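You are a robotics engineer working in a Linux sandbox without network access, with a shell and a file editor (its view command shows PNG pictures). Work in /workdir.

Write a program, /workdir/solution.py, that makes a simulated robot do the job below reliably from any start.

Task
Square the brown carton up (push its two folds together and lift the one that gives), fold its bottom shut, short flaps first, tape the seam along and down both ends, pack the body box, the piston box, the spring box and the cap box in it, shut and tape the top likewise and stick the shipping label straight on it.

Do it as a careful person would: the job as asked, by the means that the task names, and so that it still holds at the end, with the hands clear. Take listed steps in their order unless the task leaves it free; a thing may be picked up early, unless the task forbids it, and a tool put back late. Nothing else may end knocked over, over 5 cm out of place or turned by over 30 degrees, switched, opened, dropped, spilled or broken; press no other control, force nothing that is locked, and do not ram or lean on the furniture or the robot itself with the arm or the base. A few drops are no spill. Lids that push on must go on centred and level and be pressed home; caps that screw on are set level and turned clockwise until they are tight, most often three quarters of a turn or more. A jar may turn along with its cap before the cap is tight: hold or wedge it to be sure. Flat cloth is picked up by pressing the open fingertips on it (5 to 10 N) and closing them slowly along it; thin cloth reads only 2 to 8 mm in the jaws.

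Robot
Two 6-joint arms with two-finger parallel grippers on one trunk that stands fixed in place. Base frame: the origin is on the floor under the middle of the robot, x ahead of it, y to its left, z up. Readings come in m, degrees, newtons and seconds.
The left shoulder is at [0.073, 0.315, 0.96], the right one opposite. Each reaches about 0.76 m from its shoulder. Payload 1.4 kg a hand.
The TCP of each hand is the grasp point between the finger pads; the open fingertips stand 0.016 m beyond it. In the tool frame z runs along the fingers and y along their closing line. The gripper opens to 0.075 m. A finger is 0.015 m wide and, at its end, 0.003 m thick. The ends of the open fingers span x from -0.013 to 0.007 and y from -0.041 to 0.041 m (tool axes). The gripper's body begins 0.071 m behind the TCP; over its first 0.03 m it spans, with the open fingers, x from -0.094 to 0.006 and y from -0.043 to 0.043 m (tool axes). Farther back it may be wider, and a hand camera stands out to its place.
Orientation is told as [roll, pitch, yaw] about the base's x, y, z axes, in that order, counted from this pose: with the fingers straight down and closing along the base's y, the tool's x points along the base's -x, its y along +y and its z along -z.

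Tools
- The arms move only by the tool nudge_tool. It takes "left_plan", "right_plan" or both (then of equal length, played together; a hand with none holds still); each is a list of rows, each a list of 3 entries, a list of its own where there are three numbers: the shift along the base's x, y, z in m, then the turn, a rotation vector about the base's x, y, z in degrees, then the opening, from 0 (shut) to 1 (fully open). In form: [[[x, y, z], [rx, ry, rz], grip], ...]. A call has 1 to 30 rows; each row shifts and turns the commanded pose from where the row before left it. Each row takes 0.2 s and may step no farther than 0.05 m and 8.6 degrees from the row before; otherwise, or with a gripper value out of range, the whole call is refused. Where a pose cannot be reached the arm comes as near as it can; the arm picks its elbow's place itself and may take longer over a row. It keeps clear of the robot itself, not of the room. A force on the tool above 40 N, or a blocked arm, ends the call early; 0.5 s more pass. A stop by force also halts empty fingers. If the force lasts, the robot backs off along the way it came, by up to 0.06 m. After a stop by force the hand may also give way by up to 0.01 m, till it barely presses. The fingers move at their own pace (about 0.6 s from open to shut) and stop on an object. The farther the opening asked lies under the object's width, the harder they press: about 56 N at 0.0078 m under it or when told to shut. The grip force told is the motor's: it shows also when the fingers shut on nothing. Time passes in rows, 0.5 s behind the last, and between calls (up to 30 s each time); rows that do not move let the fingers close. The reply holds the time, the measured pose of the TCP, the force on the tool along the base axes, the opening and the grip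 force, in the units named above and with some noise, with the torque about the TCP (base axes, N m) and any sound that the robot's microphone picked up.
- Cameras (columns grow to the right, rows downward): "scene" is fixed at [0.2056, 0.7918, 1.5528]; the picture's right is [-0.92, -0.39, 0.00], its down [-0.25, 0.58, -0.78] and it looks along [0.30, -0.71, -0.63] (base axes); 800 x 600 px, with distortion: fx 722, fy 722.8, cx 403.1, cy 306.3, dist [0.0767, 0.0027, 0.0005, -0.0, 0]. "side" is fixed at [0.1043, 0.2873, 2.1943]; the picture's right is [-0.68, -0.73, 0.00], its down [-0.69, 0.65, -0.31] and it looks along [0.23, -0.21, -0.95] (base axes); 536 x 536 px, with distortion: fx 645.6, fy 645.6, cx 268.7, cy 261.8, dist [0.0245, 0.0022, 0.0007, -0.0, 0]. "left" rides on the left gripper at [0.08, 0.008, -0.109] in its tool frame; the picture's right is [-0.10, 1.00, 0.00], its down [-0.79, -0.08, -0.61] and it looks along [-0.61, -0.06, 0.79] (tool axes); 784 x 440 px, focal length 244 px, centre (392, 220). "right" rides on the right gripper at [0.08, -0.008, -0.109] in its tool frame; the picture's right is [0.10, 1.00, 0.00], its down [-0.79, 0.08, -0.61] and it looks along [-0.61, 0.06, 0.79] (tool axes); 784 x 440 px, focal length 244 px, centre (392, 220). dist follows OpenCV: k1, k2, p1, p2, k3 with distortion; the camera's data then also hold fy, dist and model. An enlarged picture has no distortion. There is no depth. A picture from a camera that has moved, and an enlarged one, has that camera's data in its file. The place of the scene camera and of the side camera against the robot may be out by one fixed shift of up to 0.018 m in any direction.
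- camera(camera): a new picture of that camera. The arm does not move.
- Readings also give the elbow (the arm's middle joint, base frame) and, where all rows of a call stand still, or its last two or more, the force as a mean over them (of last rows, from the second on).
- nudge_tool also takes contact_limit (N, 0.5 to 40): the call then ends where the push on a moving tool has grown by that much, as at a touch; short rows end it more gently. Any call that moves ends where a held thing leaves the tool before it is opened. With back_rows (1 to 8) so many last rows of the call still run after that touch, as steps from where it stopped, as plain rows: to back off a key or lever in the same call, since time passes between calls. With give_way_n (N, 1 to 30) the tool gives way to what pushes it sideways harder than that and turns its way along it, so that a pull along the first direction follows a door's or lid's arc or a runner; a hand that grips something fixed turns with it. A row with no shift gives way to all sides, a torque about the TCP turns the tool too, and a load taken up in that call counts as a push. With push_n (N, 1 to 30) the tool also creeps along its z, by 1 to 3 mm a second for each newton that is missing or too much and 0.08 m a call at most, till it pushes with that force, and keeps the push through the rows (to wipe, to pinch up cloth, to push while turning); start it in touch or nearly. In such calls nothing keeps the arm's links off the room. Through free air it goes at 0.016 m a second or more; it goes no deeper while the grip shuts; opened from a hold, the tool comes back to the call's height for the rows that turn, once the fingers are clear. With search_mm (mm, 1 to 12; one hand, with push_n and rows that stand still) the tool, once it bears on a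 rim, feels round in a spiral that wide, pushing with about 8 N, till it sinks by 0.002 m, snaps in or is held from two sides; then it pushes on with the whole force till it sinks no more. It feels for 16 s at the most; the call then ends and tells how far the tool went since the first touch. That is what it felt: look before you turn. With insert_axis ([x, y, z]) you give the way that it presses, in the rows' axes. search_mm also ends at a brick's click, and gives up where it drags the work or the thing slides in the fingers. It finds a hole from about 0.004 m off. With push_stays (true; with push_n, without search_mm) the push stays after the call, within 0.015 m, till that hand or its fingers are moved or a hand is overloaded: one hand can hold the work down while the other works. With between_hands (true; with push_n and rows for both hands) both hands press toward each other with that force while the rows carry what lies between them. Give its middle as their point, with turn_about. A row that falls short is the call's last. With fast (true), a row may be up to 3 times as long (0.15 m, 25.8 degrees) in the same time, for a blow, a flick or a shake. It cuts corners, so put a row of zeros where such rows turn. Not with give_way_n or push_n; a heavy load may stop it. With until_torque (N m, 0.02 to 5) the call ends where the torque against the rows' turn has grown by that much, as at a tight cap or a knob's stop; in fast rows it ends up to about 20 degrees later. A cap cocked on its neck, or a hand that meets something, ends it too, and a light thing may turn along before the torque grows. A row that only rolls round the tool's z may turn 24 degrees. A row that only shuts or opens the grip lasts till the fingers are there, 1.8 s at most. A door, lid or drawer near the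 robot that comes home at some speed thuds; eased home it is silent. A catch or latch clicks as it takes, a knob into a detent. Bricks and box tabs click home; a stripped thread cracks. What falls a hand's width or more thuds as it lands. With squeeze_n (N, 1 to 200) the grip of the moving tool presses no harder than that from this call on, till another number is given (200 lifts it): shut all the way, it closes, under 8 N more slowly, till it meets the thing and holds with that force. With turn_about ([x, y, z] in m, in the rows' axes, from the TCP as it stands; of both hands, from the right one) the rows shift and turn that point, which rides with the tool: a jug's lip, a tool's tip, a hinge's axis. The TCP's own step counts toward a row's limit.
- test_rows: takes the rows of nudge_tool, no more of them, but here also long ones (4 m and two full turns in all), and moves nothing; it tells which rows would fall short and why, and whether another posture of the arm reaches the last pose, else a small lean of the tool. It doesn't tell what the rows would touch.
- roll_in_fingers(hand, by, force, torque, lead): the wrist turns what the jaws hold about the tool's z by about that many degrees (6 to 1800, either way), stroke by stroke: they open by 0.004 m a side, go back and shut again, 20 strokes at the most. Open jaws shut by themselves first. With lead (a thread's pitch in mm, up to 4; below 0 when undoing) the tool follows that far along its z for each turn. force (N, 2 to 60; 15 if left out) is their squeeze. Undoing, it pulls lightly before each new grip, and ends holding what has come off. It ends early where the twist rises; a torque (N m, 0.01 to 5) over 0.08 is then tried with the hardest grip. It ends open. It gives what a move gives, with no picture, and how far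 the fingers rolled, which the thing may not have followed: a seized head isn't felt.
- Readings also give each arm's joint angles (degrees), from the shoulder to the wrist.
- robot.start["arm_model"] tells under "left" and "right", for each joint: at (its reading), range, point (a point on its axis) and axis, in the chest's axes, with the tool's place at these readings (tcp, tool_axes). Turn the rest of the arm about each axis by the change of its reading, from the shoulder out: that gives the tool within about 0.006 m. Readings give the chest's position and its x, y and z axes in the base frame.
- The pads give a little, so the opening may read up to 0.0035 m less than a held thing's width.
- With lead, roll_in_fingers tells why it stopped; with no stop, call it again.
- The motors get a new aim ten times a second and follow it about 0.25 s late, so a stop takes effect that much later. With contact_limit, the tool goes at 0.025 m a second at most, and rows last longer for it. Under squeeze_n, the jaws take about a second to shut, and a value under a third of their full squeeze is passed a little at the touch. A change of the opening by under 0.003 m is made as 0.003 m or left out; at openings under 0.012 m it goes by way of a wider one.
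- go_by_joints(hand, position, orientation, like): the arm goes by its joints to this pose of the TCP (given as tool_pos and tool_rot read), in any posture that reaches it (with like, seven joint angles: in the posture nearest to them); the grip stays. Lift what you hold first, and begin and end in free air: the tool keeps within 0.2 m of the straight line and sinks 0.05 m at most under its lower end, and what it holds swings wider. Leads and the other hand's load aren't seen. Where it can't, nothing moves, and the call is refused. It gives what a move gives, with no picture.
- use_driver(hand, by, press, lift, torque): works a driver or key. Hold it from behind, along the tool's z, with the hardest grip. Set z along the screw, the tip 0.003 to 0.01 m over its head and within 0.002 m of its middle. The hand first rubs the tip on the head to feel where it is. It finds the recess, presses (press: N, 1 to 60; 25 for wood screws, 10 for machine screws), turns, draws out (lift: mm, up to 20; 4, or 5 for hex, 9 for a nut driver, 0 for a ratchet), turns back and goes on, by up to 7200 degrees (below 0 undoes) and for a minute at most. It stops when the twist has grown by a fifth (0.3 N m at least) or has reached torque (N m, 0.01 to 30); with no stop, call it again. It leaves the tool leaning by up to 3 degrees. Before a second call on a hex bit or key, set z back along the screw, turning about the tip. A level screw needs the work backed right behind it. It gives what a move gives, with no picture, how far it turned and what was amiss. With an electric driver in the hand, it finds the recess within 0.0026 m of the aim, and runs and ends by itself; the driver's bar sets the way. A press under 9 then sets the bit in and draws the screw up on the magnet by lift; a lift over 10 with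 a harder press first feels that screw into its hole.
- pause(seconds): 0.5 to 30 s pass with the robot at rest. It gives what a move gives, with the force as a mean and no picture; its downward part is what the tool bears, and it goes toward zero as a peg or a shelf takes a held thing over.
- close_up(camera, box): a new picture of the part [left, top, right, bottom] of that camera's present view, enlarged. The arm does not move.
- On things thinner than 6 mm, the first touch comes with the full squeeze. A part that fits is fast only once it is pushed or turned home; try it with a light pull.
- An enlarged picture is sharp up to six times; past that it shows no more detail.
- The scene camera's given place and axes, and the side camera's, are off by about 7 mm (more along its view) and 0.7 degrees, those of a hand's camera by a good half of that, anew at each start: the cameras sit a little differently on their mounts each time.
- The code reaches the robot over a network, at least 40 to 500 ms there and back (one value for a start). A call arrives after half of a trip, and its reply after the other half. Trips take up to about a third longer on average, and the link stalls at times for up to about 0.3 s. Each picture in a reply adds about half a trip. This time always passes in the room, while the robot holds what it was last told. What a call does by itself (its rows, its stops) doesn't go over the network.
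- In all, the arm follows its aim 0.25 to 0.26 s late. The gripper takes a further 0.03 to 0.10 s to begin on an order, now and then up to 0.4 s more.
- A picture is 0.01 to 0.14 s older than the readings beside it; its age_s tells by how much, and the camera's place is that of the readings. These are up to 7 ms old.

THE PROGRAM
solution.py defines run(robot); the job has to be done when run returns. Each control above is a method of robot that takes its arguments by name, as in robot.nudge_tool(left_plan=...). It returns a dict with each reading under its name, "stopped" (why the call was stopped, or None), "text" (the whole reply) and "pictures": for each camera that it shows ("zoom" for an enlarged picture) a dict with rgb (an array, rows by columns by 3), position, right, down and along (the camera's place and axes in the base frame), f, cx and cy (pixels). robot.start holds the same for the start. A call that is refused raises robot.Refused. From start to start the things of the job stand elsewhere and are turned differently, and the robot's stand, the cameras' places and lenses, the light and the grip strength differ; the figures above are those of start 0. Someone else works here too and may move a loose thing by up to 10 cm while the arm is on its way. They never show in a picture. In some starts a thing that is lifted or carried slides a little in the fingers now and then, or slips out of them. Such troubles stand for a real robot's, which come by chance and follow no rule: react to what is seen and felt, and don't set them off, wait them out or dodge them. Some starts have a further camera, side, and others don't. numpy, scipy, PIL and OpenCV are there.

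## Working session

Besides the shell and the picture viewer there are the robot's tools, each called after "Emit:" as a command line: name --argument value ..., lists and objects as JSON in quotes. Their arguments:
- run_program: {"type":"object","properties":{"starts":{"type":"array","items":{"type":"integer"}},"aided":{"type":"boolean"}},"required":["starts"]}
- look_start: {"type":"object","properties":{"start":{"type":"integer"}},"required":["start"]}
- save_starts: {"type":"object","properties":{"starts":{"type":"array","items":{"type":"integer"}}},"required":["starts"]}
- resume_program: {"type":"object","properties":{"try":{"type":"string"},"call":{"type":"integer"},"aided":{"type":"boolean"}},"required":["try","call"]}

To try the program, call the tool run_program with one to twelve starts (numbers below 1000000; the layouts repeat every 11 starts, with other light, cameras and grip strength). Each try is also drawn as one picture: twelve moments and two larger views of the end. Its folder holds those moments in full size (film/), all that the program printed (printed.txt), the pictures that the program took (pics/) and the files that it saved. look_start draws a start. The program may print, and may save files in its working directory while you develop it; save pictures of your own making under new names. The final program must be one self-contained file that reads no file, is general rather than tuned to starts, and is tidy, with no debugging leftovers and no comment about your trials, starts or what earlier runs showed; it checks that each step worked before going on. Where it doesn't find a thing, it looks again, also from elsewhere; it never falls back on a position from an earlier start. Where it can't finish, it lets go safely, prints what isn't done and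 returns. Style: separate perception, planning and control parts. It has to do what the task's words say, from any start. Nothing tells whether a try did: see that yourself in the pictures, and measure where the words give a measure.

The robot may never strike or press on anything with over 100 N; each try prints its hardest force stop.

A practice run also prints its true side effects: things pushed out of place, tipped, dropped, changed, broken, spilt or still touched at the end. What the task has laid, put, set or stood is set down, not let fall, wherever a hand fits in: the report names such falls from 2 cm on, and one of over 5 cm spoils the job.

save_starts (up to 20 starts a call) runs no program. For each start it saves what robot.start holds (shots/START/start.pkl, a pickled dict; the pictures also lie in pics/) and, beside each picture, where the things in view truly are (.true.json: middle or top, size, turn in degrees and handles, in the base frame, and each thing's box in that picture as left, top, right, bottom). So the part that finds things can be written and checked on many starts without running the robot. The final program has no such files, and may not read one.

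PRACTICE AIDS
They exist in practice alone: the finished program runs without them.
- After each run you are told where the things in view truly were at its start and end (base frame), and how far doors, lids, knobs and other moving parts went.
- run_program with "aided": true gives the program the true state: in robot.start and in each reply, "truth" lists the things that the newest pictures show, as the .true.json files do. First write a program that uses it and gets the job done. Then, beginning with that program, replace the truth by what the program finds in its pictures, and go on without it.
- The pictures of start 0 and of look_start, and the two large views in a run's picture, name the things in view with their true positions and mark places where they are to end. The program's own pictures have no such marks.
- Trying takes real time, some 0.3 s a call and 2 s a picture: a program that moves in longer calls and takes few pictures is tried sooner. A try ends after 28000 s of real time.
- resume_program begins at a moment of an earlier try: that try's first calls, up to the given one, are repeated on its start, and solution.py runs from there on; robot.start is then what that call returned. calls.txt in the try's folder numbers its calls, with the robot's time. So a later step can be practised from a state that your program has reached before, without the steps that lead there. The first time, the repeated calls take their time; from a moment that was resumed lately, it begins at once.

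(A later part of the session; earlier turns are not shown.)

```bash
cd /workdir; cat src/steps.py
```

```text
# ---------------------------------------------------------------------------
# Control: the steps of the job
# ---------------------------------------------------------------------------

GUN_WEIGHT, CARTON_WEIGHT, GOODS_WEIGHT = 3.3, 1.0, 1.0
SPRING_BACK, HOLDS = 56.0, 3


class Packer:
    def __init__(self, robot):
        self.arms, self.world = Arms(robot), World()
        self.eyes = Eyes(self.arms, self.world)
        self.stand = self.taping_grasp = self.gun_in_hand = self.seam_hold = None

    # Looking and getting about

    def survey(self):
        """Find all things, and tune the cameras and the arms to each other on them."""
        arms, eyes, views = self.arms, self.eyes, []
        for lookout in LOOKOUTS:
            arms.travel(UNKNOWN_ROOM, **lookout)
            views += eyes.take(*eyes.cameras.fixed, *SIDE)
            missing = eyes.discover(views)
            if not missing:
                break
        else:
            raise Failed('the %s is not to be seen' % missing[0])
        world = self.world
        arms.travel(world.room(), **REST)
        for hand in SIDE:
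            for pose in plan_survey(world, hand, arms.joints(hand), 12):
                arms.travel(world.room(), **{hand: pose})
                views += eyes.take(hand)
            arms.travel(world.room(), **{hand: REST[hand]})
        if not eyes.calibrate(views):
            raise Failed('the pictures do not agree')
        gauge(self)  #DEV

    def find(self, name, *states):
        """See where a thing is; where it does not show, look again from elsewhere."""
        arms, world = self.arms, self.world
        if self.eyes.follow(name, *states):
            return
        arms.travel(world.room(), **REST)
        if self.eyes.follow(name, *states):
            return
        target = world.things()[name].p
        for hand, side in SIDE.items():
            arms.travel(world.room(), **{**REST, hand: plan_look(world.room(), hand, target, target + (-0.14, 0.2 * side, 0.27), arms.shape(hand))})
            if self.eyes.follow(name, *states):
                return
        raise Failed('the %s is not to be seen' % name)

    def close_in(self, name, go, within=0.005):
        """Plan and go near a thing by `go`, and anew if it is then seen elsewhere. Gives what `go` gives."""
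        for _ in range(4):
            before, plan = self.world.things()[name], go()
            goals = dict(self.arms.goal)
            self.find(name)
            distance, angle = before.gap(self.world.things()[name])
            if distance + 0.001 * angle < within and all(goals[hand] is self.arms.goal[hand] for hand in SIDE):
                return plan
            log('   ! moved', name, distance, angle)  #DEV
        raise Failed('the %s does not stay in place' % name)

    def approach(self, grips, **goals):
        """Travel to free poses near the given ones; each goal is a pose and the way to stand off from it."""
        room = self.world.room()
        self.arms.travel(room, **{hand: standing_off(room, hand, *goal, hand_spheres(grips[hand] * FULL_OPENING)) for hand, goal in goals.items()},
                         grips=grips)

    def withdraw(self, **shifts):
        """Take the hands off the work, each about this way."""
        arms, room = self.arms, self.world.room()
        arms.move(**{hand: standing_off(room, hand, arms.goal[hand][0], shift, arms.shape(hand)) for hand, shift in shifts.items()}, step=0.02)

    # The tape gun

    def take_gun(self, grasp):
        arms, world = self.arms, self.world
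        self.close_in('gun', lambda: arms.travel(world.room(), right=(world.gun * grasp).shifted(0.075 * Z), grips={'right': GUN_GRIP}), 0.012)
        hand = world.gun * grasp
        arms.move(right=[hand.shifted(0.05 * Z), hand], step=0.02)
        arms.settle('right', within=0.003)
        arms.set_grip(right=0)
        if not 0.014 < arms.width('right') < 0.03:
            raise Failed('the tape gun is not in the hand')
        self.gun_in_hand = arms.pose('right').inv() * world.gun
        arms.held['right'] = placed(self.gun_in_hand, GUN_SPHERES)
        arms.load['right'] = self.gun_in_hand.p, GUN_WEIGHT
        world.gun = None
        arms.move(right=[arms.pose('right').shifted(0.02 * Z), hand.shifted(0.085 * Z)], step=0.015)

    def put_gun(self, pose):
        arms, world = self.arms, self.world
        hand = pose * self.gun_in_hand.inv()
        arms.travel(world.room(), right=hand.shifted(0.085 * Z))
        arms.move(right=hand.shifted(0.012 * Z), step=0.02)
        arms.settle('right', within=0.004)
        arms.load['right'] = self.gun_in_hand.p, 0.0
        arms.move(right=hand, step=0.005)
        arms.load['right'] = arms.held['right'] = None
        world.gun = pose
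        arms.set_grip(right=GUN_GRIP)
        arms.move(right=hand.shifted(0.075 * Z))
        self.find('gun')

    def turn_gun_round(self):
        """Leave the gun at its stand, where the hand can take it the way round that taping needs."""
        world = self.world
        self.stand, self.taping_grasp = plan_gun_stand(world)
        place, grasp = plan_gun_turn(world, self.taping_grasp)
        self.arms.travel(world.room(), left=REST['left'], grips={'left': 0})
        self.take_gun(grasp)
        self.put_gun(place)
        self.take_gun(self.taping_grasp)
        self.put_gun(self.stand)

    def put_gun_back(self):
        world = self.world
        place, grasp = plan_gun_turn(world, self.taping_grasp)
        self.arms.travel(world.room(), left=REST['left'])
        self.take_gun(self.taping_grasp)
        self.put_gun(place)
        self.take_gun(grasp)
        self.put_gun(world.gun_home)

    # Squaring the carton up

    def drag_blank(self, goal):
        arms, world = self.arms, self.world

        def go():
            plan = Dragging.plan(world, goal)
            arms.travel(world.room(), **{hand: plan.hand(hand, 0, 0.05) for hand in SIDE}, grips={'left': 0, 'right': 0})
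            return plan

        plan = self.close_in('carton', go, 0.01)
        arms.move(**{hand: [plan.hand(hand, 0, 0.005), (plan.hand(hand, 0), -5 * Z)] for hand in SIDE}, step=0.015)
        shares = np.linspace(0, 1, 9)
        ways = {hand: [plan.hand(hand, share) for share in shares] for hand in SIDE}
        arms.move(**{hand: [(b, -5 * Z + 2.2 * (b.p - a.p) / (a.gap(b)[0] + 1e-4)) for a, b in zip(way, way[1:])]
                     for hand, way in ways.items()}, step=0.012)
        here = {hand: arms.pose(hand) for hand in SIDE}
        arms.move(**{hand: [(pose, -3 * Z), pose.shifted(0.05 * Z)] for hand, pose in here.items()})
        world.carton = goal
        self.find('carton')

    def place_blank(self):
        world = self.world
        self.find('carton')
        goal = plan_blank(world)
        for _ in range(4):
            distance, angle = (world.carton * Pose(BLANK_MIDDLE)).gap(goal * Pose(BLANK_MIDDLE))
            log('   blank off', distance, angle)  #DEV
            if distance < 0.009 and angle < 4:
                return
            self.drag_blank(goal)

    def lift_fold(self, plan, openings):
        """Lead the right-hand fold along its arc: pushed toward the other fold at first, then round."""
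        def force(opening):
            radial = rot(Y, -opening) @ X
            return plan.carton.R @ (min(3.0, 0.5 + opening / 14) * cross(radial, Y) - np.interp(opening, (0, 25, 50, 100), (6, 4.5, 2, 0)) * radial)

        self.arms.point['right'] = OUTER_TIP
        self.arms.move(right=[(plan.fold(opening), force(opening)) for opening in openings], step=0.01)
        self.arms.point['right'] = FINGERTIP

    def pin_blank(self, plan, table):
        """Slide the left fingertips over the lower flap's edge till they meet the upper flap, and press the lower one down."""
        arms, height = self.arms, 0.0068
        for _ in range(3):
            inward = plan.carton.R @ Y
            arms.move([arms.pose('left').shifted(0.016 * Z), plan.pin(-0.012, table + 0.02), plan.pin(-0.012, table + height)], step=0.006)
            arms.settle('left')
            arms.move(plan.pin(0.007, table + height), step=0.004)
            ledge = arms.feel_down('left', drift=0.8 * inward)[0] - TABLE_Z - table
            log('   ledge', ledge)  #DEV
            if 0.0018 < ledge < 0.0062 or DRY:
                return arms.move(left=(arms.pose('left'), 2 * inward - 15 * Z))
            height += 0.0015 if ledge < 0.004 else -0.0015
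            arms.move(left=arms.pose('left').shifted(0.004 * Z - 0.01 * inward))
            self.eyes.follow('carton')
            plan.carton = self.world.carton
        raise Failed('the finger does not find the lower flap')

    def open_blank(self):
        arms, world = self.arms, self.world
        beside = vec(0.014, 0, 0)

        def go():
            plan = Squaring.plan(world)
            arms.travel(world.room(), plan.pin(-0.025, 0.06), plan.fold(2, beside + 0.07 * Z), grips={'left': 0, 'right': 1})
            return plan

        plan = self.close_in('carton', go, 0.008)
        plan.carton = world.carton
        arms.move(plan.pin(-0.025, 0.011), plan.fold(2, beside + 0.012 * Z), step=0.015)
        arms.settle('left', 'right', within=0.003)
        arms.point['right'] = OUTER_TIP
        table, plan.floor = np.subtract(arms.feel_down('left', 'right'), TABLE_Z)
        arms.point['right'] = FINGERTIP
        log('   table', table, plan.floor)  #DEV
        arms.move(right=(plan.fold(2, beside), -Z))
        self.pin_blank(plan, table)
        self.eyes.follow('carton')
        plan.carton = world.carton
        arms.move(right=(plan.fold(2), plan.carton.R @ vec(-6, 0, -1.5)), step=0.005)
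        if arms.pose('right').gap(plan.fold(2))[0] > 0.02 and not DRY:
            raise Failed('the blank slides away')
        self.lift_fold(plan, np.linspace(2, 30, 6)[1:])
        self.eyes.follow('carton', (world.carton, 26, {}))
        if world.opening < 8:
            raise Failed('the carton did not open')
        start, last = 30, 138
        for _ in range(3):
            self.lift_fold(plan, np.linspace(start, last, 10)[1:])
            arms.wait(12)
            arms.move(right=[plan.fold(opening) for opening in np.linspace(last, 90, 5)[1:]] + [plan.fold(85, (0.025, 0, 0.01))], step=0.02)
            world.opening = 88
            self.eyes.follow('carton', (world.carton, 65, {}), (world.carton, 40, {}))
            if world.opening > 85:
                break
            start = world.opening - 10
        arms.push(left=-1 * Z)
        arms.move(arms.pose('left').shifted(0.03 * Z).backed(0.04), plan.fold(85, (0.04, 0, 0.05)))
        self.find('carton')

    def square_up(self):
        self.open_blank()

    # Turning the carton over

    def bring(self, x, y, seam, end):
        """Stand the carton here with this end up, if need be by way of other places."""
        world, goal = self.world, standing_pose(x, y, seam, end)
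        kind = FlapCarrying if world.goods else FlapSliding
        anywhere = range(0, 360, 45), [(-0.03, 0.12), (-0.08, 0.08), (-30, 30)]
        legs = []

        def go():
            plan, mark = kind.plan(world, goal, end)
            if mark < 0.25 and 'anywhere' not in legs:
                (plan, mark), leg = kind.plan(world, goal, end, *anywhere), 'anywhere'
                if mark < 0.15 and not world.standing() and 'slide' not in legs:
                    turn = rot(Z, -42 - heading(-end * world.carton.R[:, 1]))
                    handy = Pose(world.carton * BODY_MIDDLE, turn @ world.carton.R) * Pose(-BODY_MIDDLE)
                    slide, slide_mark = FlapSliding.plan(world, handy, end, (0,), [(0, 0.08), (-0.05, 0.06), (-8, 10)])
                    if slide_mark > mark:
                        plan, leg = slide, 'slide'
            else:
                leg = 'direct'
            hand = plan.hand_name
            self.arms.travel(world.room(), **{OTHER[hand]: REST[OTHER[hand]], hand: plan.hand(0, 0, 0.055)}, grips={hand: FLAP_GRIP})
            return plan, leg

        while 'direct' not in legs:
            plan, leg = self.close_in('carton', go, 0.007)
            self.carry_by_flap(plan)
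            legs.append(leg)

    def carry_by_flap(self, plan):
        arms, world, hand = self.arms, self.world, plan.hand_name
        arms.move(**{hand: plan.hand(0, 0)}, step=0.015)
        arms.settle(hand, within=0.002)
        arms.set_grip(**{hand: 0})
        log('   flap grip', arms.width(hand))  #DEV
        arms.load[hand] = plan.grasp.inv().p, CARTON_WEIGHT
        arms.move(**{hand: [plan.hand(share) for share in np.linspace(0, 1, 13)]}, step=0.02)
        arms.settle(hand, within=0.003)
        arms.load[hand] = None
        arms.move(**{hand: plan.hand(1, -0.001)}, step=0.008)
        arms.set_grip(**{hand: FLAP_GRIP})
        arms.move(**{hand: plan.hand(1, 0, 0.05)}, step=0.02)
        world.carton = plan.goal
        self.withdraw(**{hand: -0.025 * plan.hand(1, 0).R[:, 2]})
        self.find('carton')

    def tip_over(self):
        """Lay the carton from its open end on to a short wall."""
        arms, world = self.arms, self.world

        def go():
            plan, _ = Tipping.plan(world)
            left, right, across = plan.hands(0)
            self.approach({'left': 1, 'right': 1}, left=(left, 0.015 * Z + 0.025 * across), right=(right, 0.015 * Z - 0.025 * across))
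            return plan

        def pinch(stages, squeeze=8.0, **pace):
            hands = [plan.hands(*stage) for stage in stages]
            arms.move([(left, -squeeze * across) for left, _, across in hands], [(right, squeeze * across) for _, right, across in hands], **pace)

        plan = self.close_in('carton', go)
        left, right, across = plan.hands(0)
        arms.point = {'left': pad_of(left.R, -across), 'right': pad_of(right.R, across)}
        pinch([(0, 0, 0.008)], 0, step=0.015)
        arms.settle('left', 'right', within=0.002)
        pinch([(0,)], 1.5, step=0.004)
        pinch([(0,)])
        arms.load = {hand: (arms.point[hand], CARTON_WEIGHT / 2) for hand in SIDE}
        for first, last, lift in ((0, 8, 0.0), (8, 30, 0.0), (30, plan.CREST, 0.002), (plan.CREST, 70, 0.002), (70, 90, 0.003)):
            pinch([(tilt, lift) for tilt in np.linspace(first, last, 8)[1:]], step=0.01)
        arms.load = {hand: None for hand in SIDE}
        pinch([(90, -0.005)], step=0.004)
        pinch([(90, -0.003, 0), (90, 0, 0.012)], 0, step=0.008)
        arms.point = {hand: FINGERTIP for hand in SIDE}
        before, world.carton, across = world.carton, plan.body(90) * plan.carton, plan.hands(90)[2]
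        self.withdraw(left=0.015 * Z + 0.02 * across, right=0.015 * Z - 0.02 * across)
        self.find('carton', (before, world.opening, world.flaps))

    # Folding

    def reach_flaps(self, kind, last, **radii):
        """Plan the folding of two flaps and bring the hands to them."""
        arms, world = self.arms, self.world

        def go():
            plan, _ = kind.plan(world, last)
< truncated lines 322-353 >
...goal', goal, 'fold', fold, 'shift', round(1000 * (shift @ axis)), 'strength', strength, 'low', [round(1000 * r[1]) for r in reached.values()])  #DEV
            if fold > goal + 15 and strength < 1.2 and not DRY:
                raise Failed('the fingers miss the flap')
            if fold > plan.last - 5:
                return
        raise Failed('a flap does not fold')

    def fold_short_flaps(self):
        arms, world = self.arms, self.world
        last = 143 if rim_of(world.carton)[1] < 0 else 138
        plan, unfolded = self.reach_flaps(ShortFolding, last), dict(world.flaps)
        self.bend(plan, list(SIDE))
        for k in range(HOLDS):
            if k:
                self.bend(plan, list(SIDE), fold=78)
            arms.wait(3)
            arms.move(*([plan.hand(hand, fold) for fold in np.linspace(last, 68, 5)[1:]] for hand in SIDE), step=0.006)
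        world.flaps.update({upper_flap(world.carton, way): last - SPRING_BACK for way in (X, -X)})
        self.withdraw(left=0.02 * Z, right=0.02 * Z)
        self.find('carton', (world.carton, world.opening, unfolded))

    def fold_long_flaps(self):
        arms, world = self.arms, self.world
        plan = self.reach_flaps(LongFolding, 90, left=LongFolding.BRACE)
        flaps = {hand: upper_flap(world.carton, plan.way(hand)) for hand in SIDE}
        self.bend(plan, ['right'], (plan.hand('left', 8, 0, plan.BRACE), NO_FORCE))
        world.flaps[flaps['right']] = 90
        inward = -plan.rim.R @ plan.way('right')
        arms.push(left=NO_FORCE, right=-8 * Z)
        hook = arms.pose('right')
        hook = hook.shifted((FULL_OPENING - plan.HOOK) / 2 * np.sign(hook.R[:, 1] @ inward) * hook.R[:, 1])
        arms.move((arms.pose('left'), -4 * inward), (hook, 4 * inward - 8 * Z), {'right': plan.HOOK / FULL_OPENING}, step=0.005)
        arms.move(arms.pose('left').shifted(0.006 * inward), (arms.pose('right'), -9 * Z), step=0.012)
        self.eyes.follow('carton')
        plan.rim = rim_of(world.carton)[0]
        arms.move(plan.hand('left', 0, 0.006), step=0.012)
        self.bend(plan, ['left'], (arms.pose('right'), -9 * Z))
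        arms.push(left=-9 * Z, right=-9 * Z)
        world.flaps[flaps['left']] = 90
        self.eyes.follow('carton')
        plan.rim = rim_of(world.carton)[0]
        arms.wait(12)
        arms.move(left=[plan.hand('left', fold, 0.004) for fold in (70, 50, 30)], step=0.015)
        world.flaps[flaps['left']] = 48
        self.eyes.follow('carton')
        plan.rim = rim_of(world.carton)[0]
        self.withdraw(left=plan.rim.R @ (0.02 * plan.way('left') + 0.015 * Z))
        arms.travel(world.room(), left=plan.seam_hand(40, 0.012)[0].shifted(0.015 * Z), grips={'left': SEAM_OPENING / FULL_OPENING})
        extra = {}
        for fold in np.linspace(40, 90, 6):
            pose, push = plan.seam_hand(fold)
            arms.steer({'left': (pose, 6.0 * push * max(0, fold - 52) / 38)}, extra, 4.0)
        self.seam_hold = plan.seam_hand(90)[0]
        arms.move(left=(self.seam_hold, -15 * Z))
        world.flaps.update({upper_flap(world.carton, way): 90 for way in (X, -X, Y, -Y)})
        arms.push(right=NO_FORCE)
        arms.move(right=arms.pose('right').shifted(0.008 * Z - 0.012 * inward))
        self.withdraw(right=0.035 * Z - 0.02 * inward)
        self.eyes.follow('carton')

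    # Packing

    def take_goods(self, name, grasp):
        arms, world = self.arms, self.world
        self.close_in(name, lambda: arms.travel(world.room(), left=(world.goods[name] * grasp).shifted(0.05 * Z), grips={'left': GOODS_WIDE / FULL_OPENING}), 0.012)
        hand = world.goods[name] * grasp
        arms.move(left=[hand.shifted(0.04 * Z), hand], step=0.015)
        arms.settle('left', within=0.002)
        arms.move(grips={'left': 0}, hold=5, squeeze_n=40)
        if not 0.04 < arms.width('left') < 0.054 and not DRY:
            raise Failed('the %s is not in the hand' % name)
        del world.goods[name]
        arms.held['left'], arms.load['left'] = placed(grasp.inv(), GOODS_SPHERES), (grasp.inv().p, GOODS_WEIGHT)
        arms.move(left=hand.shifted(0.055 * Z), step=0.015)

    def leave_goods(self, hand, sink, opening):
        """From this pose, lower the held box on to what is under it and let go."""
        arms = self.arms
        arms.settle('left', within=0.002)
        arms.held['left'] = arms.load['left'] = None
        arms.move(left=hand.shifted(-sink * Z), step=0.005)
        arms.move(grips={'left': opening / FULL_OPENING}, hold=2, squeeze_n=200)

    def pack(self, name, quarter):
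        arms, world = self.arms, self.world
        plan, _ = Packing.plan(world, name, quarter)
        facing, mark = plan_goods_grasp(world, name, plan.hold)
        if mark < 0.2:
            place, grasp = plan_goods_turn(world, name, plan.hold)
            self.take_goods(name, grasp)
            arms.move(left=[(place * grasp).shifted(lift * Z) for lift in (0.055, 0.008)], step=0.02)
            self.leave_goods(arms.goal['left'][0], 0.009, GOODS_WIDE)
            arms.move(left=(place * grasp).shifted(0.05 * Z))
            world.goods[name] = place
            self.find(name)
            facing, mark = plan_goods_grasp(world, name, plan.hold)
        self.take_goods(name, goods_grasp(facing, *plan.hold))
        way = [plan.box(share) * plan.grasp for share in np.linspace(0, 1, 7)]
        arms.travel(world.room(), left=way[0].shifted(0.01 * Z))
        arms.move(left=way[:2], step=0.015)
        arms.settle('left', within=0.002)
        arms.move(left=way[2:], step=0.012)
        self.leave_goods(way[-1], plan.HOVER + 0.002, GOODS_NARROW)
        world.goods[name] = plan.rest
        arms.move(left=way[:0:-1], step=0.02)
        self.eyes.follow(name)
        self.eyes.follow('carton')

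    def pack_all(self):
        self.arms.travel(self.world.room(), right=REST['right'])
        names = sorted(GOODS, key=lambda name: np.linalg.norm(self.world.goods[name].p - arm_base('left')))
        for name, quarter in zip(names, itertools.product((1, -1), repeat=2)):
            self.pack(name, quarter)
        self.world.goods = {}

    # Taping

    def roll(self, plan, *stations, step=0.006, **keys):
        """Lead the roller through stations (place, height, force in the rim's axes). Gives its miss at the last one."""
        way = [(plan.hand(place, height), plan.rim.R @ force) for place, height, force in stations]
        if not self.arms.move(right=way, step=step, **keys):
            raise Failed('the tape gun was stopped')
        place = plan.rim.inv() * self.arms.tip('right')
        miss = place - plan.shift - (stations[-1][0], 0, stations[-1][1])
        plan.shift[1] = np.clip(plan.shift[1] - 0.6 * place[1], -0.01, 0.01)
        log('        roller', 1000 * place, 'shift', 1000 * plan.shift)  #DEV
        if np.linalg.norm(miss) > 0.02 and not DRY:
            raise Failed('the roller has left its way')
        return miss

    def tape_far_end(self, plan):
        """Roll the tape up the far end and on to the top. The roller takes the corner lightly, or it would jump."""
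        arms, wall, top, foot = self.arms, -plan.END, plan.TOP, -plan.DROP
        arms.travel(self.world.room(), right=plan.hand(wall - 0.025, foot + 0.03))
        arms.move(right=plan.hand(wall - 0.012, foot), step=0.015)
        arms.settle('right', within=0.002)
        hold, force = arms.goal['left']
        self.roll(plan, (wall, foot, 2 * X))
        arms.heard('rip')
        for press in (4.5, 6.0):
            plan.shift[0] += self.roll(plan, (wall, foot, press * X), (wall, -0.015, press * X), left=(hold, force - 2 * plan.rim.R[:, 0]))[0]
            if arms.heard('rip') or DRY:
                break
            self.roll(plan, (wall, foot, X))
        else:
            raise Failed('the tape does not take')
        self.roll(plan, (wall, -0.015, 1.5 * X), left=(hold, force))
        self.roll(plan, (wall - 0.002, -0.003, NO_FORCE), (wall, top + 0.003, NO_FORCE), (wall + 0.01, top + 0.008, NO_FORCE), (wall + 0.022, top + 0.006, NO_FORCE))
        arms.settle('right', within=0.002)
        if self.roll(plan, (wall + 0.024, top, -2.5 * Z))[0] < -0.008:
            raise Failed('the roller is not on the top')
        plan.shift[2] += self.roll(plan, (wall + 0.027, top, -5 * Z), (-0.05, top, -6.5 * Z))[2]

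    def tape_near_end(self, plan):
        """Take the roller round the near corner, roll the tape down that end and tip the blade into it."""
        arms, wall, top, foot = self.arms, plan.END, plan.TOP, -plan.DROP
        hold, force = arms.goal['left']
        plan.shift[2] += self.roll(plan, (wall - 0.024, top, -Z))[2]
        self.roll(plan, (wall - 0.01, top + 0.004, -0.5 * Z), (wall + 0.004, top, NO_FORCE), (wall + 0.009, -0.004, NO_FORCE), (wall + 0.009, -0.022, NO_FORCE))
        arms.settle('right', within=0.002)
        plan.shift[0] += self.roll(plan, (wall, -0.022, -2 * X))[0]
        self.roll(plan, (wall, -0.023, -4.5 * X), (wall, -0.04, -4.5 * X), left=(hold, force + 2 * plan.rim.R[:, 0]))
        self.roll(plan, (wall, foot, -4.5 * X))
        arms.heard('snap')
        for tilt in (46, 40, 34, 28):
            arms.move(right=(plan.hand(wall + 0.0004 * (46 - tilt), foot, tilt), -4.5 * plan.rim.R[:, 0]), turn=3)
            log('        tilt', tilt, 1000 * (plan.rim.inv() * arms.tip('right')))  #DEV
            if arms.heard('snap') or DRY:
                break
        else:
            raise Failed('the tape is not cut')
        arms.push(left=force, right=NO_FORCE)
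        arms.move(right=[plan.hand(wall + 0.03, foot, tilt), plan.hand(wall + 0.035, top + 0.025, tilt)], step=0.015)

    def tape_seam(self):
        arms, world = self.arms, self.world
        self.take_gun(self.taping_grasp)
        plan, _ = Taping.plan(world, self.gun_in_hand.inv(), self.seam_hold)
        arms.point['right'] = self.gun_in_hand * ROLLER
        self.tape_far_end(plan)
        arms.push(left=-2 * Z)
        lifted = arms.pose('left').shifted(0.03 * Z)
        arms.move(left=[lifted, plan.steady.shifted(0.03 * Z), plan.steady.shifted(0.004 * Z), (plan.steady, -14 * Z)], grips={'left': 0}, step=0.02)
        for place, press in ((0.0, 6.5), (0.05, 6.0), (plan.END - 0.024, 5.0)):
            self.roll(plan, (place, plan.TOP, -press * Z))
        self.tape_near_end(plan)
        arms.point['right'] = FINGERTIP
        arms.push(left=-1 * Z)
        arms.move(left=arms.pose('left').shifted(0.05 * Z))
        self.put_gun(self.stand)
        self.find('carton')
        self.watch()  #DEV

    # The label

    def take_label(self, plan):
        arms, gap = self.arms, plan.GAP
        arms.move(right=[plan.taking(-0.02, -0.005, gap), plan.taking(0, -0.007, gap)], step=0.008)
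        arms.settle('right')
        tab = [plan.TAB * (Y - rot(X, -slope) @ Y)[1:] for slope in (0.4 * plan.pitches[0], 0.8 * plan.pitches[0], plan.pitches[0])]
        arms.move(right=[plan.taking(*place, gap) for place in tab[:2]], step=0.004)
        arms.move(right=plan.taking(*tab[2]), grips={'right': 0}, step=0.005, hold=3)
        arms.move(right=[plan.taking(0.015, 0.07), plan.taking(0.02, 0.11)], step=0.008)
        arms.held['right'] = np.array([(x, 0, z, 0.02) for x in (-0.02, 0.02) for z in (0.04, 0.07, 0.1)])

    def lay_label(self, plan):
        arms, hanging = self.arms, plan.pitches[1] + 14
        arms.travel(self.world.room(), right=plan.laying(hanging, 0.04))
        arms.move(right=plan.laying(hanging, 0.012), step=0.01)
        arms.settle('right')
        arms.held['right'] = None
        arms.move(right=[plan.laying(slope) for slope in np.linspace(hanging, 0, 6)], step=0.004)
        arms.travel(self.world.room(), left=plan.rub(-0.03, plan.PIN + 0.015, 0.03))
        arms.move(left=[plan.rub(0, plan.PIN, 0.012), plan.rub(0, plan.PIN, 0.003), (plan.rub(0, plan.PIN), -6 * Z)], step=0.008, hold=3)
        freed = plan.laying(0, 0, 0.014)
        arms.move(right=freed, grips={'right': 0.014 / FULL_OPENING}, hold=3)
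        arms.move(right=freed.shifted(plan.goal.R @ vec(0, -0.035, -0.004)), step=0.003)
        arms.move(right=arms.goal['right'][0].shifted(plan.goal.R @ vec(0.03, -0.01, 0.015)))
        arms.travel(self.world.room(), right=REST['right'])

    def press_label(self, plan):
        """Press the label on spot by spot; rubbing would drag the carton along."""
        arms = self.arms
        arms.push(left=NO_FORCE)
        arms.move(left=arms.pose('left').shifted(0.01 * Z))
        for side in (1, -1):
            spots = [(0.02 * side, side * y) for y in np.linspace(0.0475, -0.0475, 6)]
            for spot in spots:
                arms.move(left=[plan.rub(*spot, 0.008), plan.rub(*spot), (plan.rub(*spot), -5 * Z), (plan.rub(*spot), -5 * Z), plan.rub(*spot, 0.008)], step=0.012)
        self.withdraw(left=0.04 * Z)

    def stick_label(self):
        world = self.world

        def go():
            plan = Labelling.plan(world, rim_of(world.carton)[0].shifted(CARD * Z))
            self.arms.travel(world.room(), REST['left'], plan.taking(-0.025, 0.02, plan.GAP), {'left': 0, 'right': plan.GAP / FULL_OPENING})
            return plan

        plan = self.close_in('label', go, 0.008)
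        plan.label = world.label
        log('   label goal', plan.goal.p, heading(plan.goal.R[:, 0]))  #DEV
        self.take_label(plan)
        self.lay_label(plan)
        self.press_label(plan)
        self.look_label()  #DEV

    # The whole job

    def shut_end(self, end):
        self.fold_short_flaps()
        self.mark('short%d' % end)  #DEV
        self.bring(*Taping.place(self.world, self.taping_grasp, end))
        self.mark('turned%d' % end)  #DEV
        self.fold_long_flaps()
        self.mark('long%d' % end)  #DEV
        self.tape_seam()

    def stand_up(self):
        self.bring(*work_place(self.world, -1))

    def turn_over(self):
        self.tip_over()
        self.mark('over')  #DEV
        self.bring(*work_place(self.world, 1))

    def steps(self):
        return [('survey', self.survey), ('gun', self.turn_gun_round), ('blank', self.place_blank), ('square', self.square_up), ('up', self.stand_up),
                ('bottom', lambda: self.shut_end(-1)), ('placed', self.turn_over), ('packed', self.pack_all), ('top', lambda: self.shut_end(1)),
                ('label', self.stick_label), ('home', self.put_gun_back), ('rest', lambda: self.arms.travel(self.world.room(), **REST))]

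    def mark(self, name):  #DEV
        CP[0](name)  #DEV

    def look_label(self):  #DEV
        self.arms.picture('side'); t = T['shipping label']; log('   label', t.get('centre'), t.get('yaw'), t.get('tilt'), t.get('foot_top_z'))  #DEV
        zoom(self.arms, 'scene', np.array(t['centre']), 0.1, 'z%03d' % _N[0])  #DEV

    def watch(self, name=None):  #DEV
        arms = self.arms; t = T.get('red tape gun', {'centre': Z}); g = arms.pose('right') * self.gun_in_hand  #DEV
        zoom(arms, 'scene', self.world.carton * BODY_MIDDLE + 0.07 * Z, 0.17, 'z%03d' % _N[0])  #DEV
```

```bash
cd /workdir; sed -n 318,356p src/steps.py; cat src/control.py
```

```text
        arms, world = self.arms, self.world

        def go():
            plan, _ = kind.plan(world, last)
            self.approach({hand: opening / FULL_OPENING for hand, opening in plan.OPENINGS.items()},
                          **{hand: (plan.hand(hand, 0, 0.008, radii.get(hand)), 0.02 * plan.rim.R @ plan.way(hand)) for hand in SIDE})
            return plan

        plan = self.close_in('carton', go, 0.01)
        plan.rim = rim_of(world.carton)[0]
        arms.move(**{hand: plan.hand(hand, 0, 0.008, radii.get(hand)) for hand in SIDE}, step=0.012)
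        arms.settle('left', 'right', within=0.003)
        return plan

    def bend(self, plan, hands, steady=None, fold=-8):
        """Fold the flaps of these hands, always aiming a little beyond where they have got to.
        `steady` holds the pose and the force of the other hand if that stays; it takes up the push."""
        arms = self.arms
        shift, strength, axis, higher = np.zeros(3), 0.9, plan.rim.R @ plan.AXIS, dict.fromkeys(hands, 0.0)
        for _ in range(40):
            goal = min(fold + 12, plan.last)
            keys = {hand: (plan.hand(hand, goal, 0, plan.radius(goal) + higher[hand]).shifted(shift),
                           strength * np.clip(goal / 20, 0, 1) * plan.push(hand, (fold + goal) / 2)) for hand in hands}
            if steady:
                push = axis @ keys[hands[0]][1]
                keys[OTHER[hands[0]]] = steady[0], steady[1] - push * axis - 0.6 * max(0.0, abs(push) - 4) * Z
            if not arms.move(**keys, hold=15 if strength > 2 else 0):
                break
            if steady:
                shift = axis * (axis @ (arms.touch(OTHER[hands[0]]) - steady[0] * FINGERTIP))
            reached = {hand: plan.reached(hand, arms.touch(hand) - shift) for hand in hands}
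            higher = {hand: np.clip(0.8 * higher[hand] + 0.6 * reached[hand][1], -0.008, 0.012) for hand in hands}
            fold = np.mean([reached[hand][0] for hand in hands])
            strength = np.clip(strength + 0.018 * (goal - fold), 0.5, 2.7)
            if strength > 2.6: spy(arms)  #DEV
            log('        goal', goal, 'fold', fold, 'shift', round(1000 * (shift @ axis)), 'strength', strength, 'low', [round(1000 * r[1]) for r in reached.values()])  #DEV
            if fold > goal + 15 and strength < 1.2 and not DRY:
                raise Failed('the fingers miss the flap')
            if fold > plan.last - 5:


# ---------------------------------------------------------------------------
# Control
# ---------------------------------------------------------------------------

JOINT_DRAG = np.array([0.22, 0.9, 0.45, 0.45, 0.58, 0.42])
NO_FORCE = np.zeros(3)
MAX_GIVE, HIDDEN_GIVE = 0.105, 0.0007


class Failed(Exception):
    """A step of the job did not work."""


class Arms:
    """Moves the two soft arms, aiming off so that they stand where wanted and push as wanted."""

    def __init__(self, robot):
        self.robot = robot
        self.reading = robot.start
        self.offset = {hand: np.zeros(9) for hand in SIDE}
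        self.order = {hand: self._told(hand) for hand in SIDE}
        self.goal = {hand: (self.pose(hand), NO_FORCE) for hand in SIDE}
        self.drag = {hand: np.zeros(6) for hand in SIDE}
        self.trim = {hand: np.zeros(6) for hand in SIDE}
        self.grip = {hand: min(1.0, self.width(hand) / FULL_OPENING) for hand in SIDE}
        self.point = {hand: FINGERTIP for hand in SIDE}
        self.load = {hand: None for hand in SIDE}
        self.held = {hand: None for hand in SIDE}
        self.astray = set()
        self.sounds = ''

    def _told(self, hand):
        return Pose(self.reading[hand + '_tool_pos'], from_rpy(self.reading[hand + '_tool_rot']))

    def joints(self, hand):
        return true_joints(hand, self._told(hand), self.offset[hand])

    def pose(self, hand):
        return forward(hand, self.joints(hand))

    def tip(self, hand):
        return self.pose(hand) * self.point[hand]

    def touch(self, hand):
        """Where the tip of a pushing hand is: the links give a little, which the readings do not show."""
        return self.tip(hand) - HIDDEN_GIVE * self.goal[hand][1]

    def width(self, hand):
        return self.reading[hand + '_width']

    def force(self, hand):
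        return np.array(self.reading[hand + '_force'], float)

    def heard(self, sound):
        """Whether there was this sound since the last time of asking."""
        sounds, self.sounds = self.sounds, ''
        return sound in sounds

    def shape(self, hand):
        return hand_spheres(self.width(hand), self.held[hand])

    def spheres(self, hand):
        return arm_spheres(hand, self.joints(hand), self.shape(hand))

    def _aimed(self, hand, q, step, force):
        """The order under which the arm, arriving by this step, stands at q and pushes with this force."""
        self.drag[hand] = np.clip(self.drag[hand] + step / 0.15, -1, 1)
        slope = jacobian(hand, q, self.point[hand])[:3]
        torque = slope.T @ force
        torque *= MAX_GIVE / max(MAX_GIVE, np.linalg.norm(slope @ (torque / JOINT_STIFFNESS)))
        if self.load[hand] is not None:
            middle, weight = self.load[hand]
            torque = torque + jacobian(hand, q, middle)[2] * weight
        return told_pose(hand, q + np.degrees(torque / JOINT_STIFFNESS) + JOINT_DRAG * self.drag[hand] + self.trim[hand], self.offset[hand])

    def _play(self, ways, grips, hold, **options):
        """Run lists of (joint angles, force), one for each moving hand. Tells whether they ran to the end."""
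        orders = {hand: [] for hand in ways}
        for hand, way in ways.items():
            last = inverse(hand, self.goal[hand][0])[0]
            for q, force in way:
                orders[hand].append(self._aimed(hand, q, q - last, force))
                last = q
            self.goal[hand] = (forward(hand, last), way[-1][1])
            self.grip[hand] = grips.get(hand, self.grip[hand])
        plans = {hand: [] for hand in ways}
        for k in range(len(next(iter(orders.values())))):
            gaps = [self.order[hand].gap(orders[hand][k]) for hand in ways]
            n = max(1, *(math.ceil(max(distance / 0.049, angle / 8.4)) for distance, angle in gaps))
            for hand in ways:
                a, b = self.order[hand], orders[hand][k]
                row = [((b.p - a.p) / n).tolist(), (rotvec(b.R @ a.R.T) / n).tolist(), float(self.grip[hand])]
                plans[hand] += [row] * n
                self.order[hand] = b
        for hand in ways:
            plans[hand] += [[[0.0] * 3, [0.0] * 3, float(self.grip[hand])]] * hold
        for k in range(0, len(next(iter(plans.values()))), 30):
            self.reading = self.robot.nudge_tool(**{hand + '_plan': plans[hand][k:k + 30] for hand in ways}, **options)
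            self.sounds += ''.join(line for line in self.reading['text'].splitlines() if line.startswith('heard'))
            short = 'out of reach' in self.reading['text']
            if self.reading['stopped'] or short:
                for hand in ways:
                    self.order[hand], self.goal[hand] = self._told(hand), (self.pose(hand), NO_FORCE)
                self.astray |= set(ways) if short else set()
                trace(self, ways)  #DEV
                return False
        trace(self, ways)  #DEV
        return True

    def move(self, left=None, right=None, grips=None, step=0.03, turn=6.0, hold=1, **options):
        """Go in straight lines through poses, or (pose, force) pairs; two hands keep in step."""
        grips = grips or {}
        keys = {hand: [key if isinstance(key, tuple) else (key, NO_FORCE) for key in (way if isinstance(way, list) else [way])]
                for hand, way in (('left', left), ('right', right)) if way is not None}
        count = max([len(way) for way in keys.values()] + [1])
        for hand in grips:
            keys.setdefault(hand, [self.goal[hand]])
        keys = {hand: [self.goal[hand]] + way + way[-1:] * (count - len(way)) for hand, way in keys.items()}
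        ways = {hand: [] for hand in keys}
        for k in range(count):
            legs = {hand: way[k:k + 2] for hand, way in keys.items()}
            n = max(1, *(math.ceil(max(*(np.array(a.gap(b)) / (step, turn)), np.linalg.norm(g - f) / 2.5) - 1e-6)
                         for (a, f), (b, g) in legs.values()))
            for hand, ((a, f), (b, g)) in legs.items():
                ways[hand] += [(inverse(hand, a.toward(b, s))[0], f + s * (g - f)) for s in np.arange(1, n + 1) / n]
        return self._play(ways, grips, hold, **options)

    def steer(self, keys, extra, spare):
        """Go to each hand's (pose, expected force), pushing with `extra` besides, and correct that by the miss, up to `spare`."""
        if not self.move(**{hand: (pose, force + extra.get(hand, NO_FORCE)) for hand, (pose, force) in keys.items()}, hold=0):
            raise Failed('an arm was stopped')
        for hand, (pose, _) in keys.items():
            slope = jacobian(hand, self.joints(hand), self.point[hand])[:3]
            give = slope / JOINT_STIFFNESS @ slope.T + 0.001 * np.eye(3)
            force = extra.get(hand, NO_FORCE) + 0.7 * np.linalg.solve(give, pose * self.point[hand] - self.tip(hand))
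            extra[hand] = force * spare / max(spare, np.linalg.norm(force))

    def push(self, hold=1, **forces):
        """Push with these forces from where the hands stand."""
        return self.move(**{hand: (self.pose(hand), force) for hand, force in forces.items()}, hold=hold)

    def feel_down(self, *hands, reach=0.024, drift=NO_FORCE):
        """Lower hands in small steps till each meets something. Gives the heights at which they stand then."""
        free, going = {hand: self.force(hand)[2] for hand in hands}, list(hands)
        for _ in range(round(reach / 0.002)):
            self.move(**{hand: self.goal[hand][0].shifted(0.002 * (drift - Z)) for hand in going}, step=0.001, hold=0)
            going = [hand for hand in going if self.force(hand)[2] < max(free[hand], 0) + 4 and self.pose(hand).p[2] < self.goal[hand][0].p[2] + 0.007]
            if DRY: going = [hand for hand in going if self.tip(hand)[2] > TABLE_Z + 0.001]  #DEV
            if not going:
                return [self.tip(hand)[2] for hand in hands]
        raise Failed('a hand met nothing')

    def settle(self, *hands, within=0.0015):
        """Correct the aim of hands in free air till they stand where they were sent."""
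        for _ in range(3):
            errors = {hand: inverse(hand, self.goal[hand][0])[0] - self.joints(hand) for hand in hands
                      if np.linalg.norm(self.goal[hand][0] * self.point[hand] - self.tip(hand)) > within}
            if not errors:
                return
            for hand, error in errors.items():
                onward = error * self.drag[hand] > 0.05
                self.trim[hand] = np.clip(self.trim[hand] + np.where(onward, error, 0), -1.5, 1.5)
                self.drag[hand] = np.where(np.abs(error) > 0.1, np.sign(error), self.drag[hand])
            self.move(**{hand: self.goal[hand] for hand in errors}, hold=0)

    def set_grip(self, hold=3, **grips):
        return self.move(grips=grips, hold=hold)

    def wait(self, seconds):
        self.reading = self.robot.pause(seconds=seconds)

    def travel(self, room, left=None, right=None, grips=None):
        """Go through free air to these poses, round the room's blocks and each other."""
        grips = grips or {}
        goals = {hand: pose for hand, pose in (('left', left), ('right', right)) if pose is not None}
        for hand in self.astray & set(goals):
            told = self._told(hand)
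            self.reading = self.robot.go_by_joints(hand=hand, position=told.p.tolist(), orientation=to_rpy(told.R).tolist())
            self.order[hand] = told
            self.astray.discard(hand)
        for hand in goals:
            self.trim[hand] = np.zeros(6)
        shapes = {hand: hand_spheres(max(self.width(hand), FULL_OPENING * grips.get(hand, 0)), self.held[hand]) for hand in SIDE}
        options = []
        for turns in itertools.permutations(goals):
            spheres, ways, gap = {hand: self.spheres(hand) for hand in SIDE}, {}, 1.0
            for hand in turns:
                ways[hand], least = route(hand, self.pose(hand), goals[hand], room, shapes[hand], spheres[OTHER[hand]])
                spheres[hand], gap = arm_spheres(hand, ways[hand][-1], shapes[hand]), min(gap, least)
            options.append((gap, ways))
            if gap > 0.012:
                break
        gap, ways = max(options, key=lambda option: option[0])
        if gap < 0.012: log('   !! route gap', round(gap, 3), list(ways))  #DEV
        if gap < -0.01:
            raise Failed('there is no free way for the arms')
        count = max(len(way) for way in ways.values())
        together = {hand: way + way[-1:] * (count - len(way)) for hand, way in ways.items()}
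        legs = [{hand: way} for hand, way in ways.items()]
        if len(ways) == 2 and all(clearance(arm_spheres('left', a, shapes['left']), arm_spheres('right', b, shapes['right'])) > 0.05
                                  for a, b in zip(together['left'], together['right'])):
            legs = [together]
        shutting = {hand: grip for hand, grip in grips.items() if grip < self.grip[hand]}
        opening = {hand: grip for hand, grip in grips.items() if hand not in shutting}
        for leg in legs:
            if not self._play({hand: [(q, NO_FORCE) for q in way] for hand, way in leg.items()}, opening, 1):
                raise Failed('an arm was stopped on its way')
        if shutting:
            self.move(grips=shutting, hold=2)

    def picture(self, camera, box=None):
        reply = self.robot.camera(camera=camera) if box is None else self.robot.close_up(camera=camera, box=[int(v) for v in box])
        seen(self, reply)  #DEV
        return reply['pictures'][camera if box is None else 'zoom']
```

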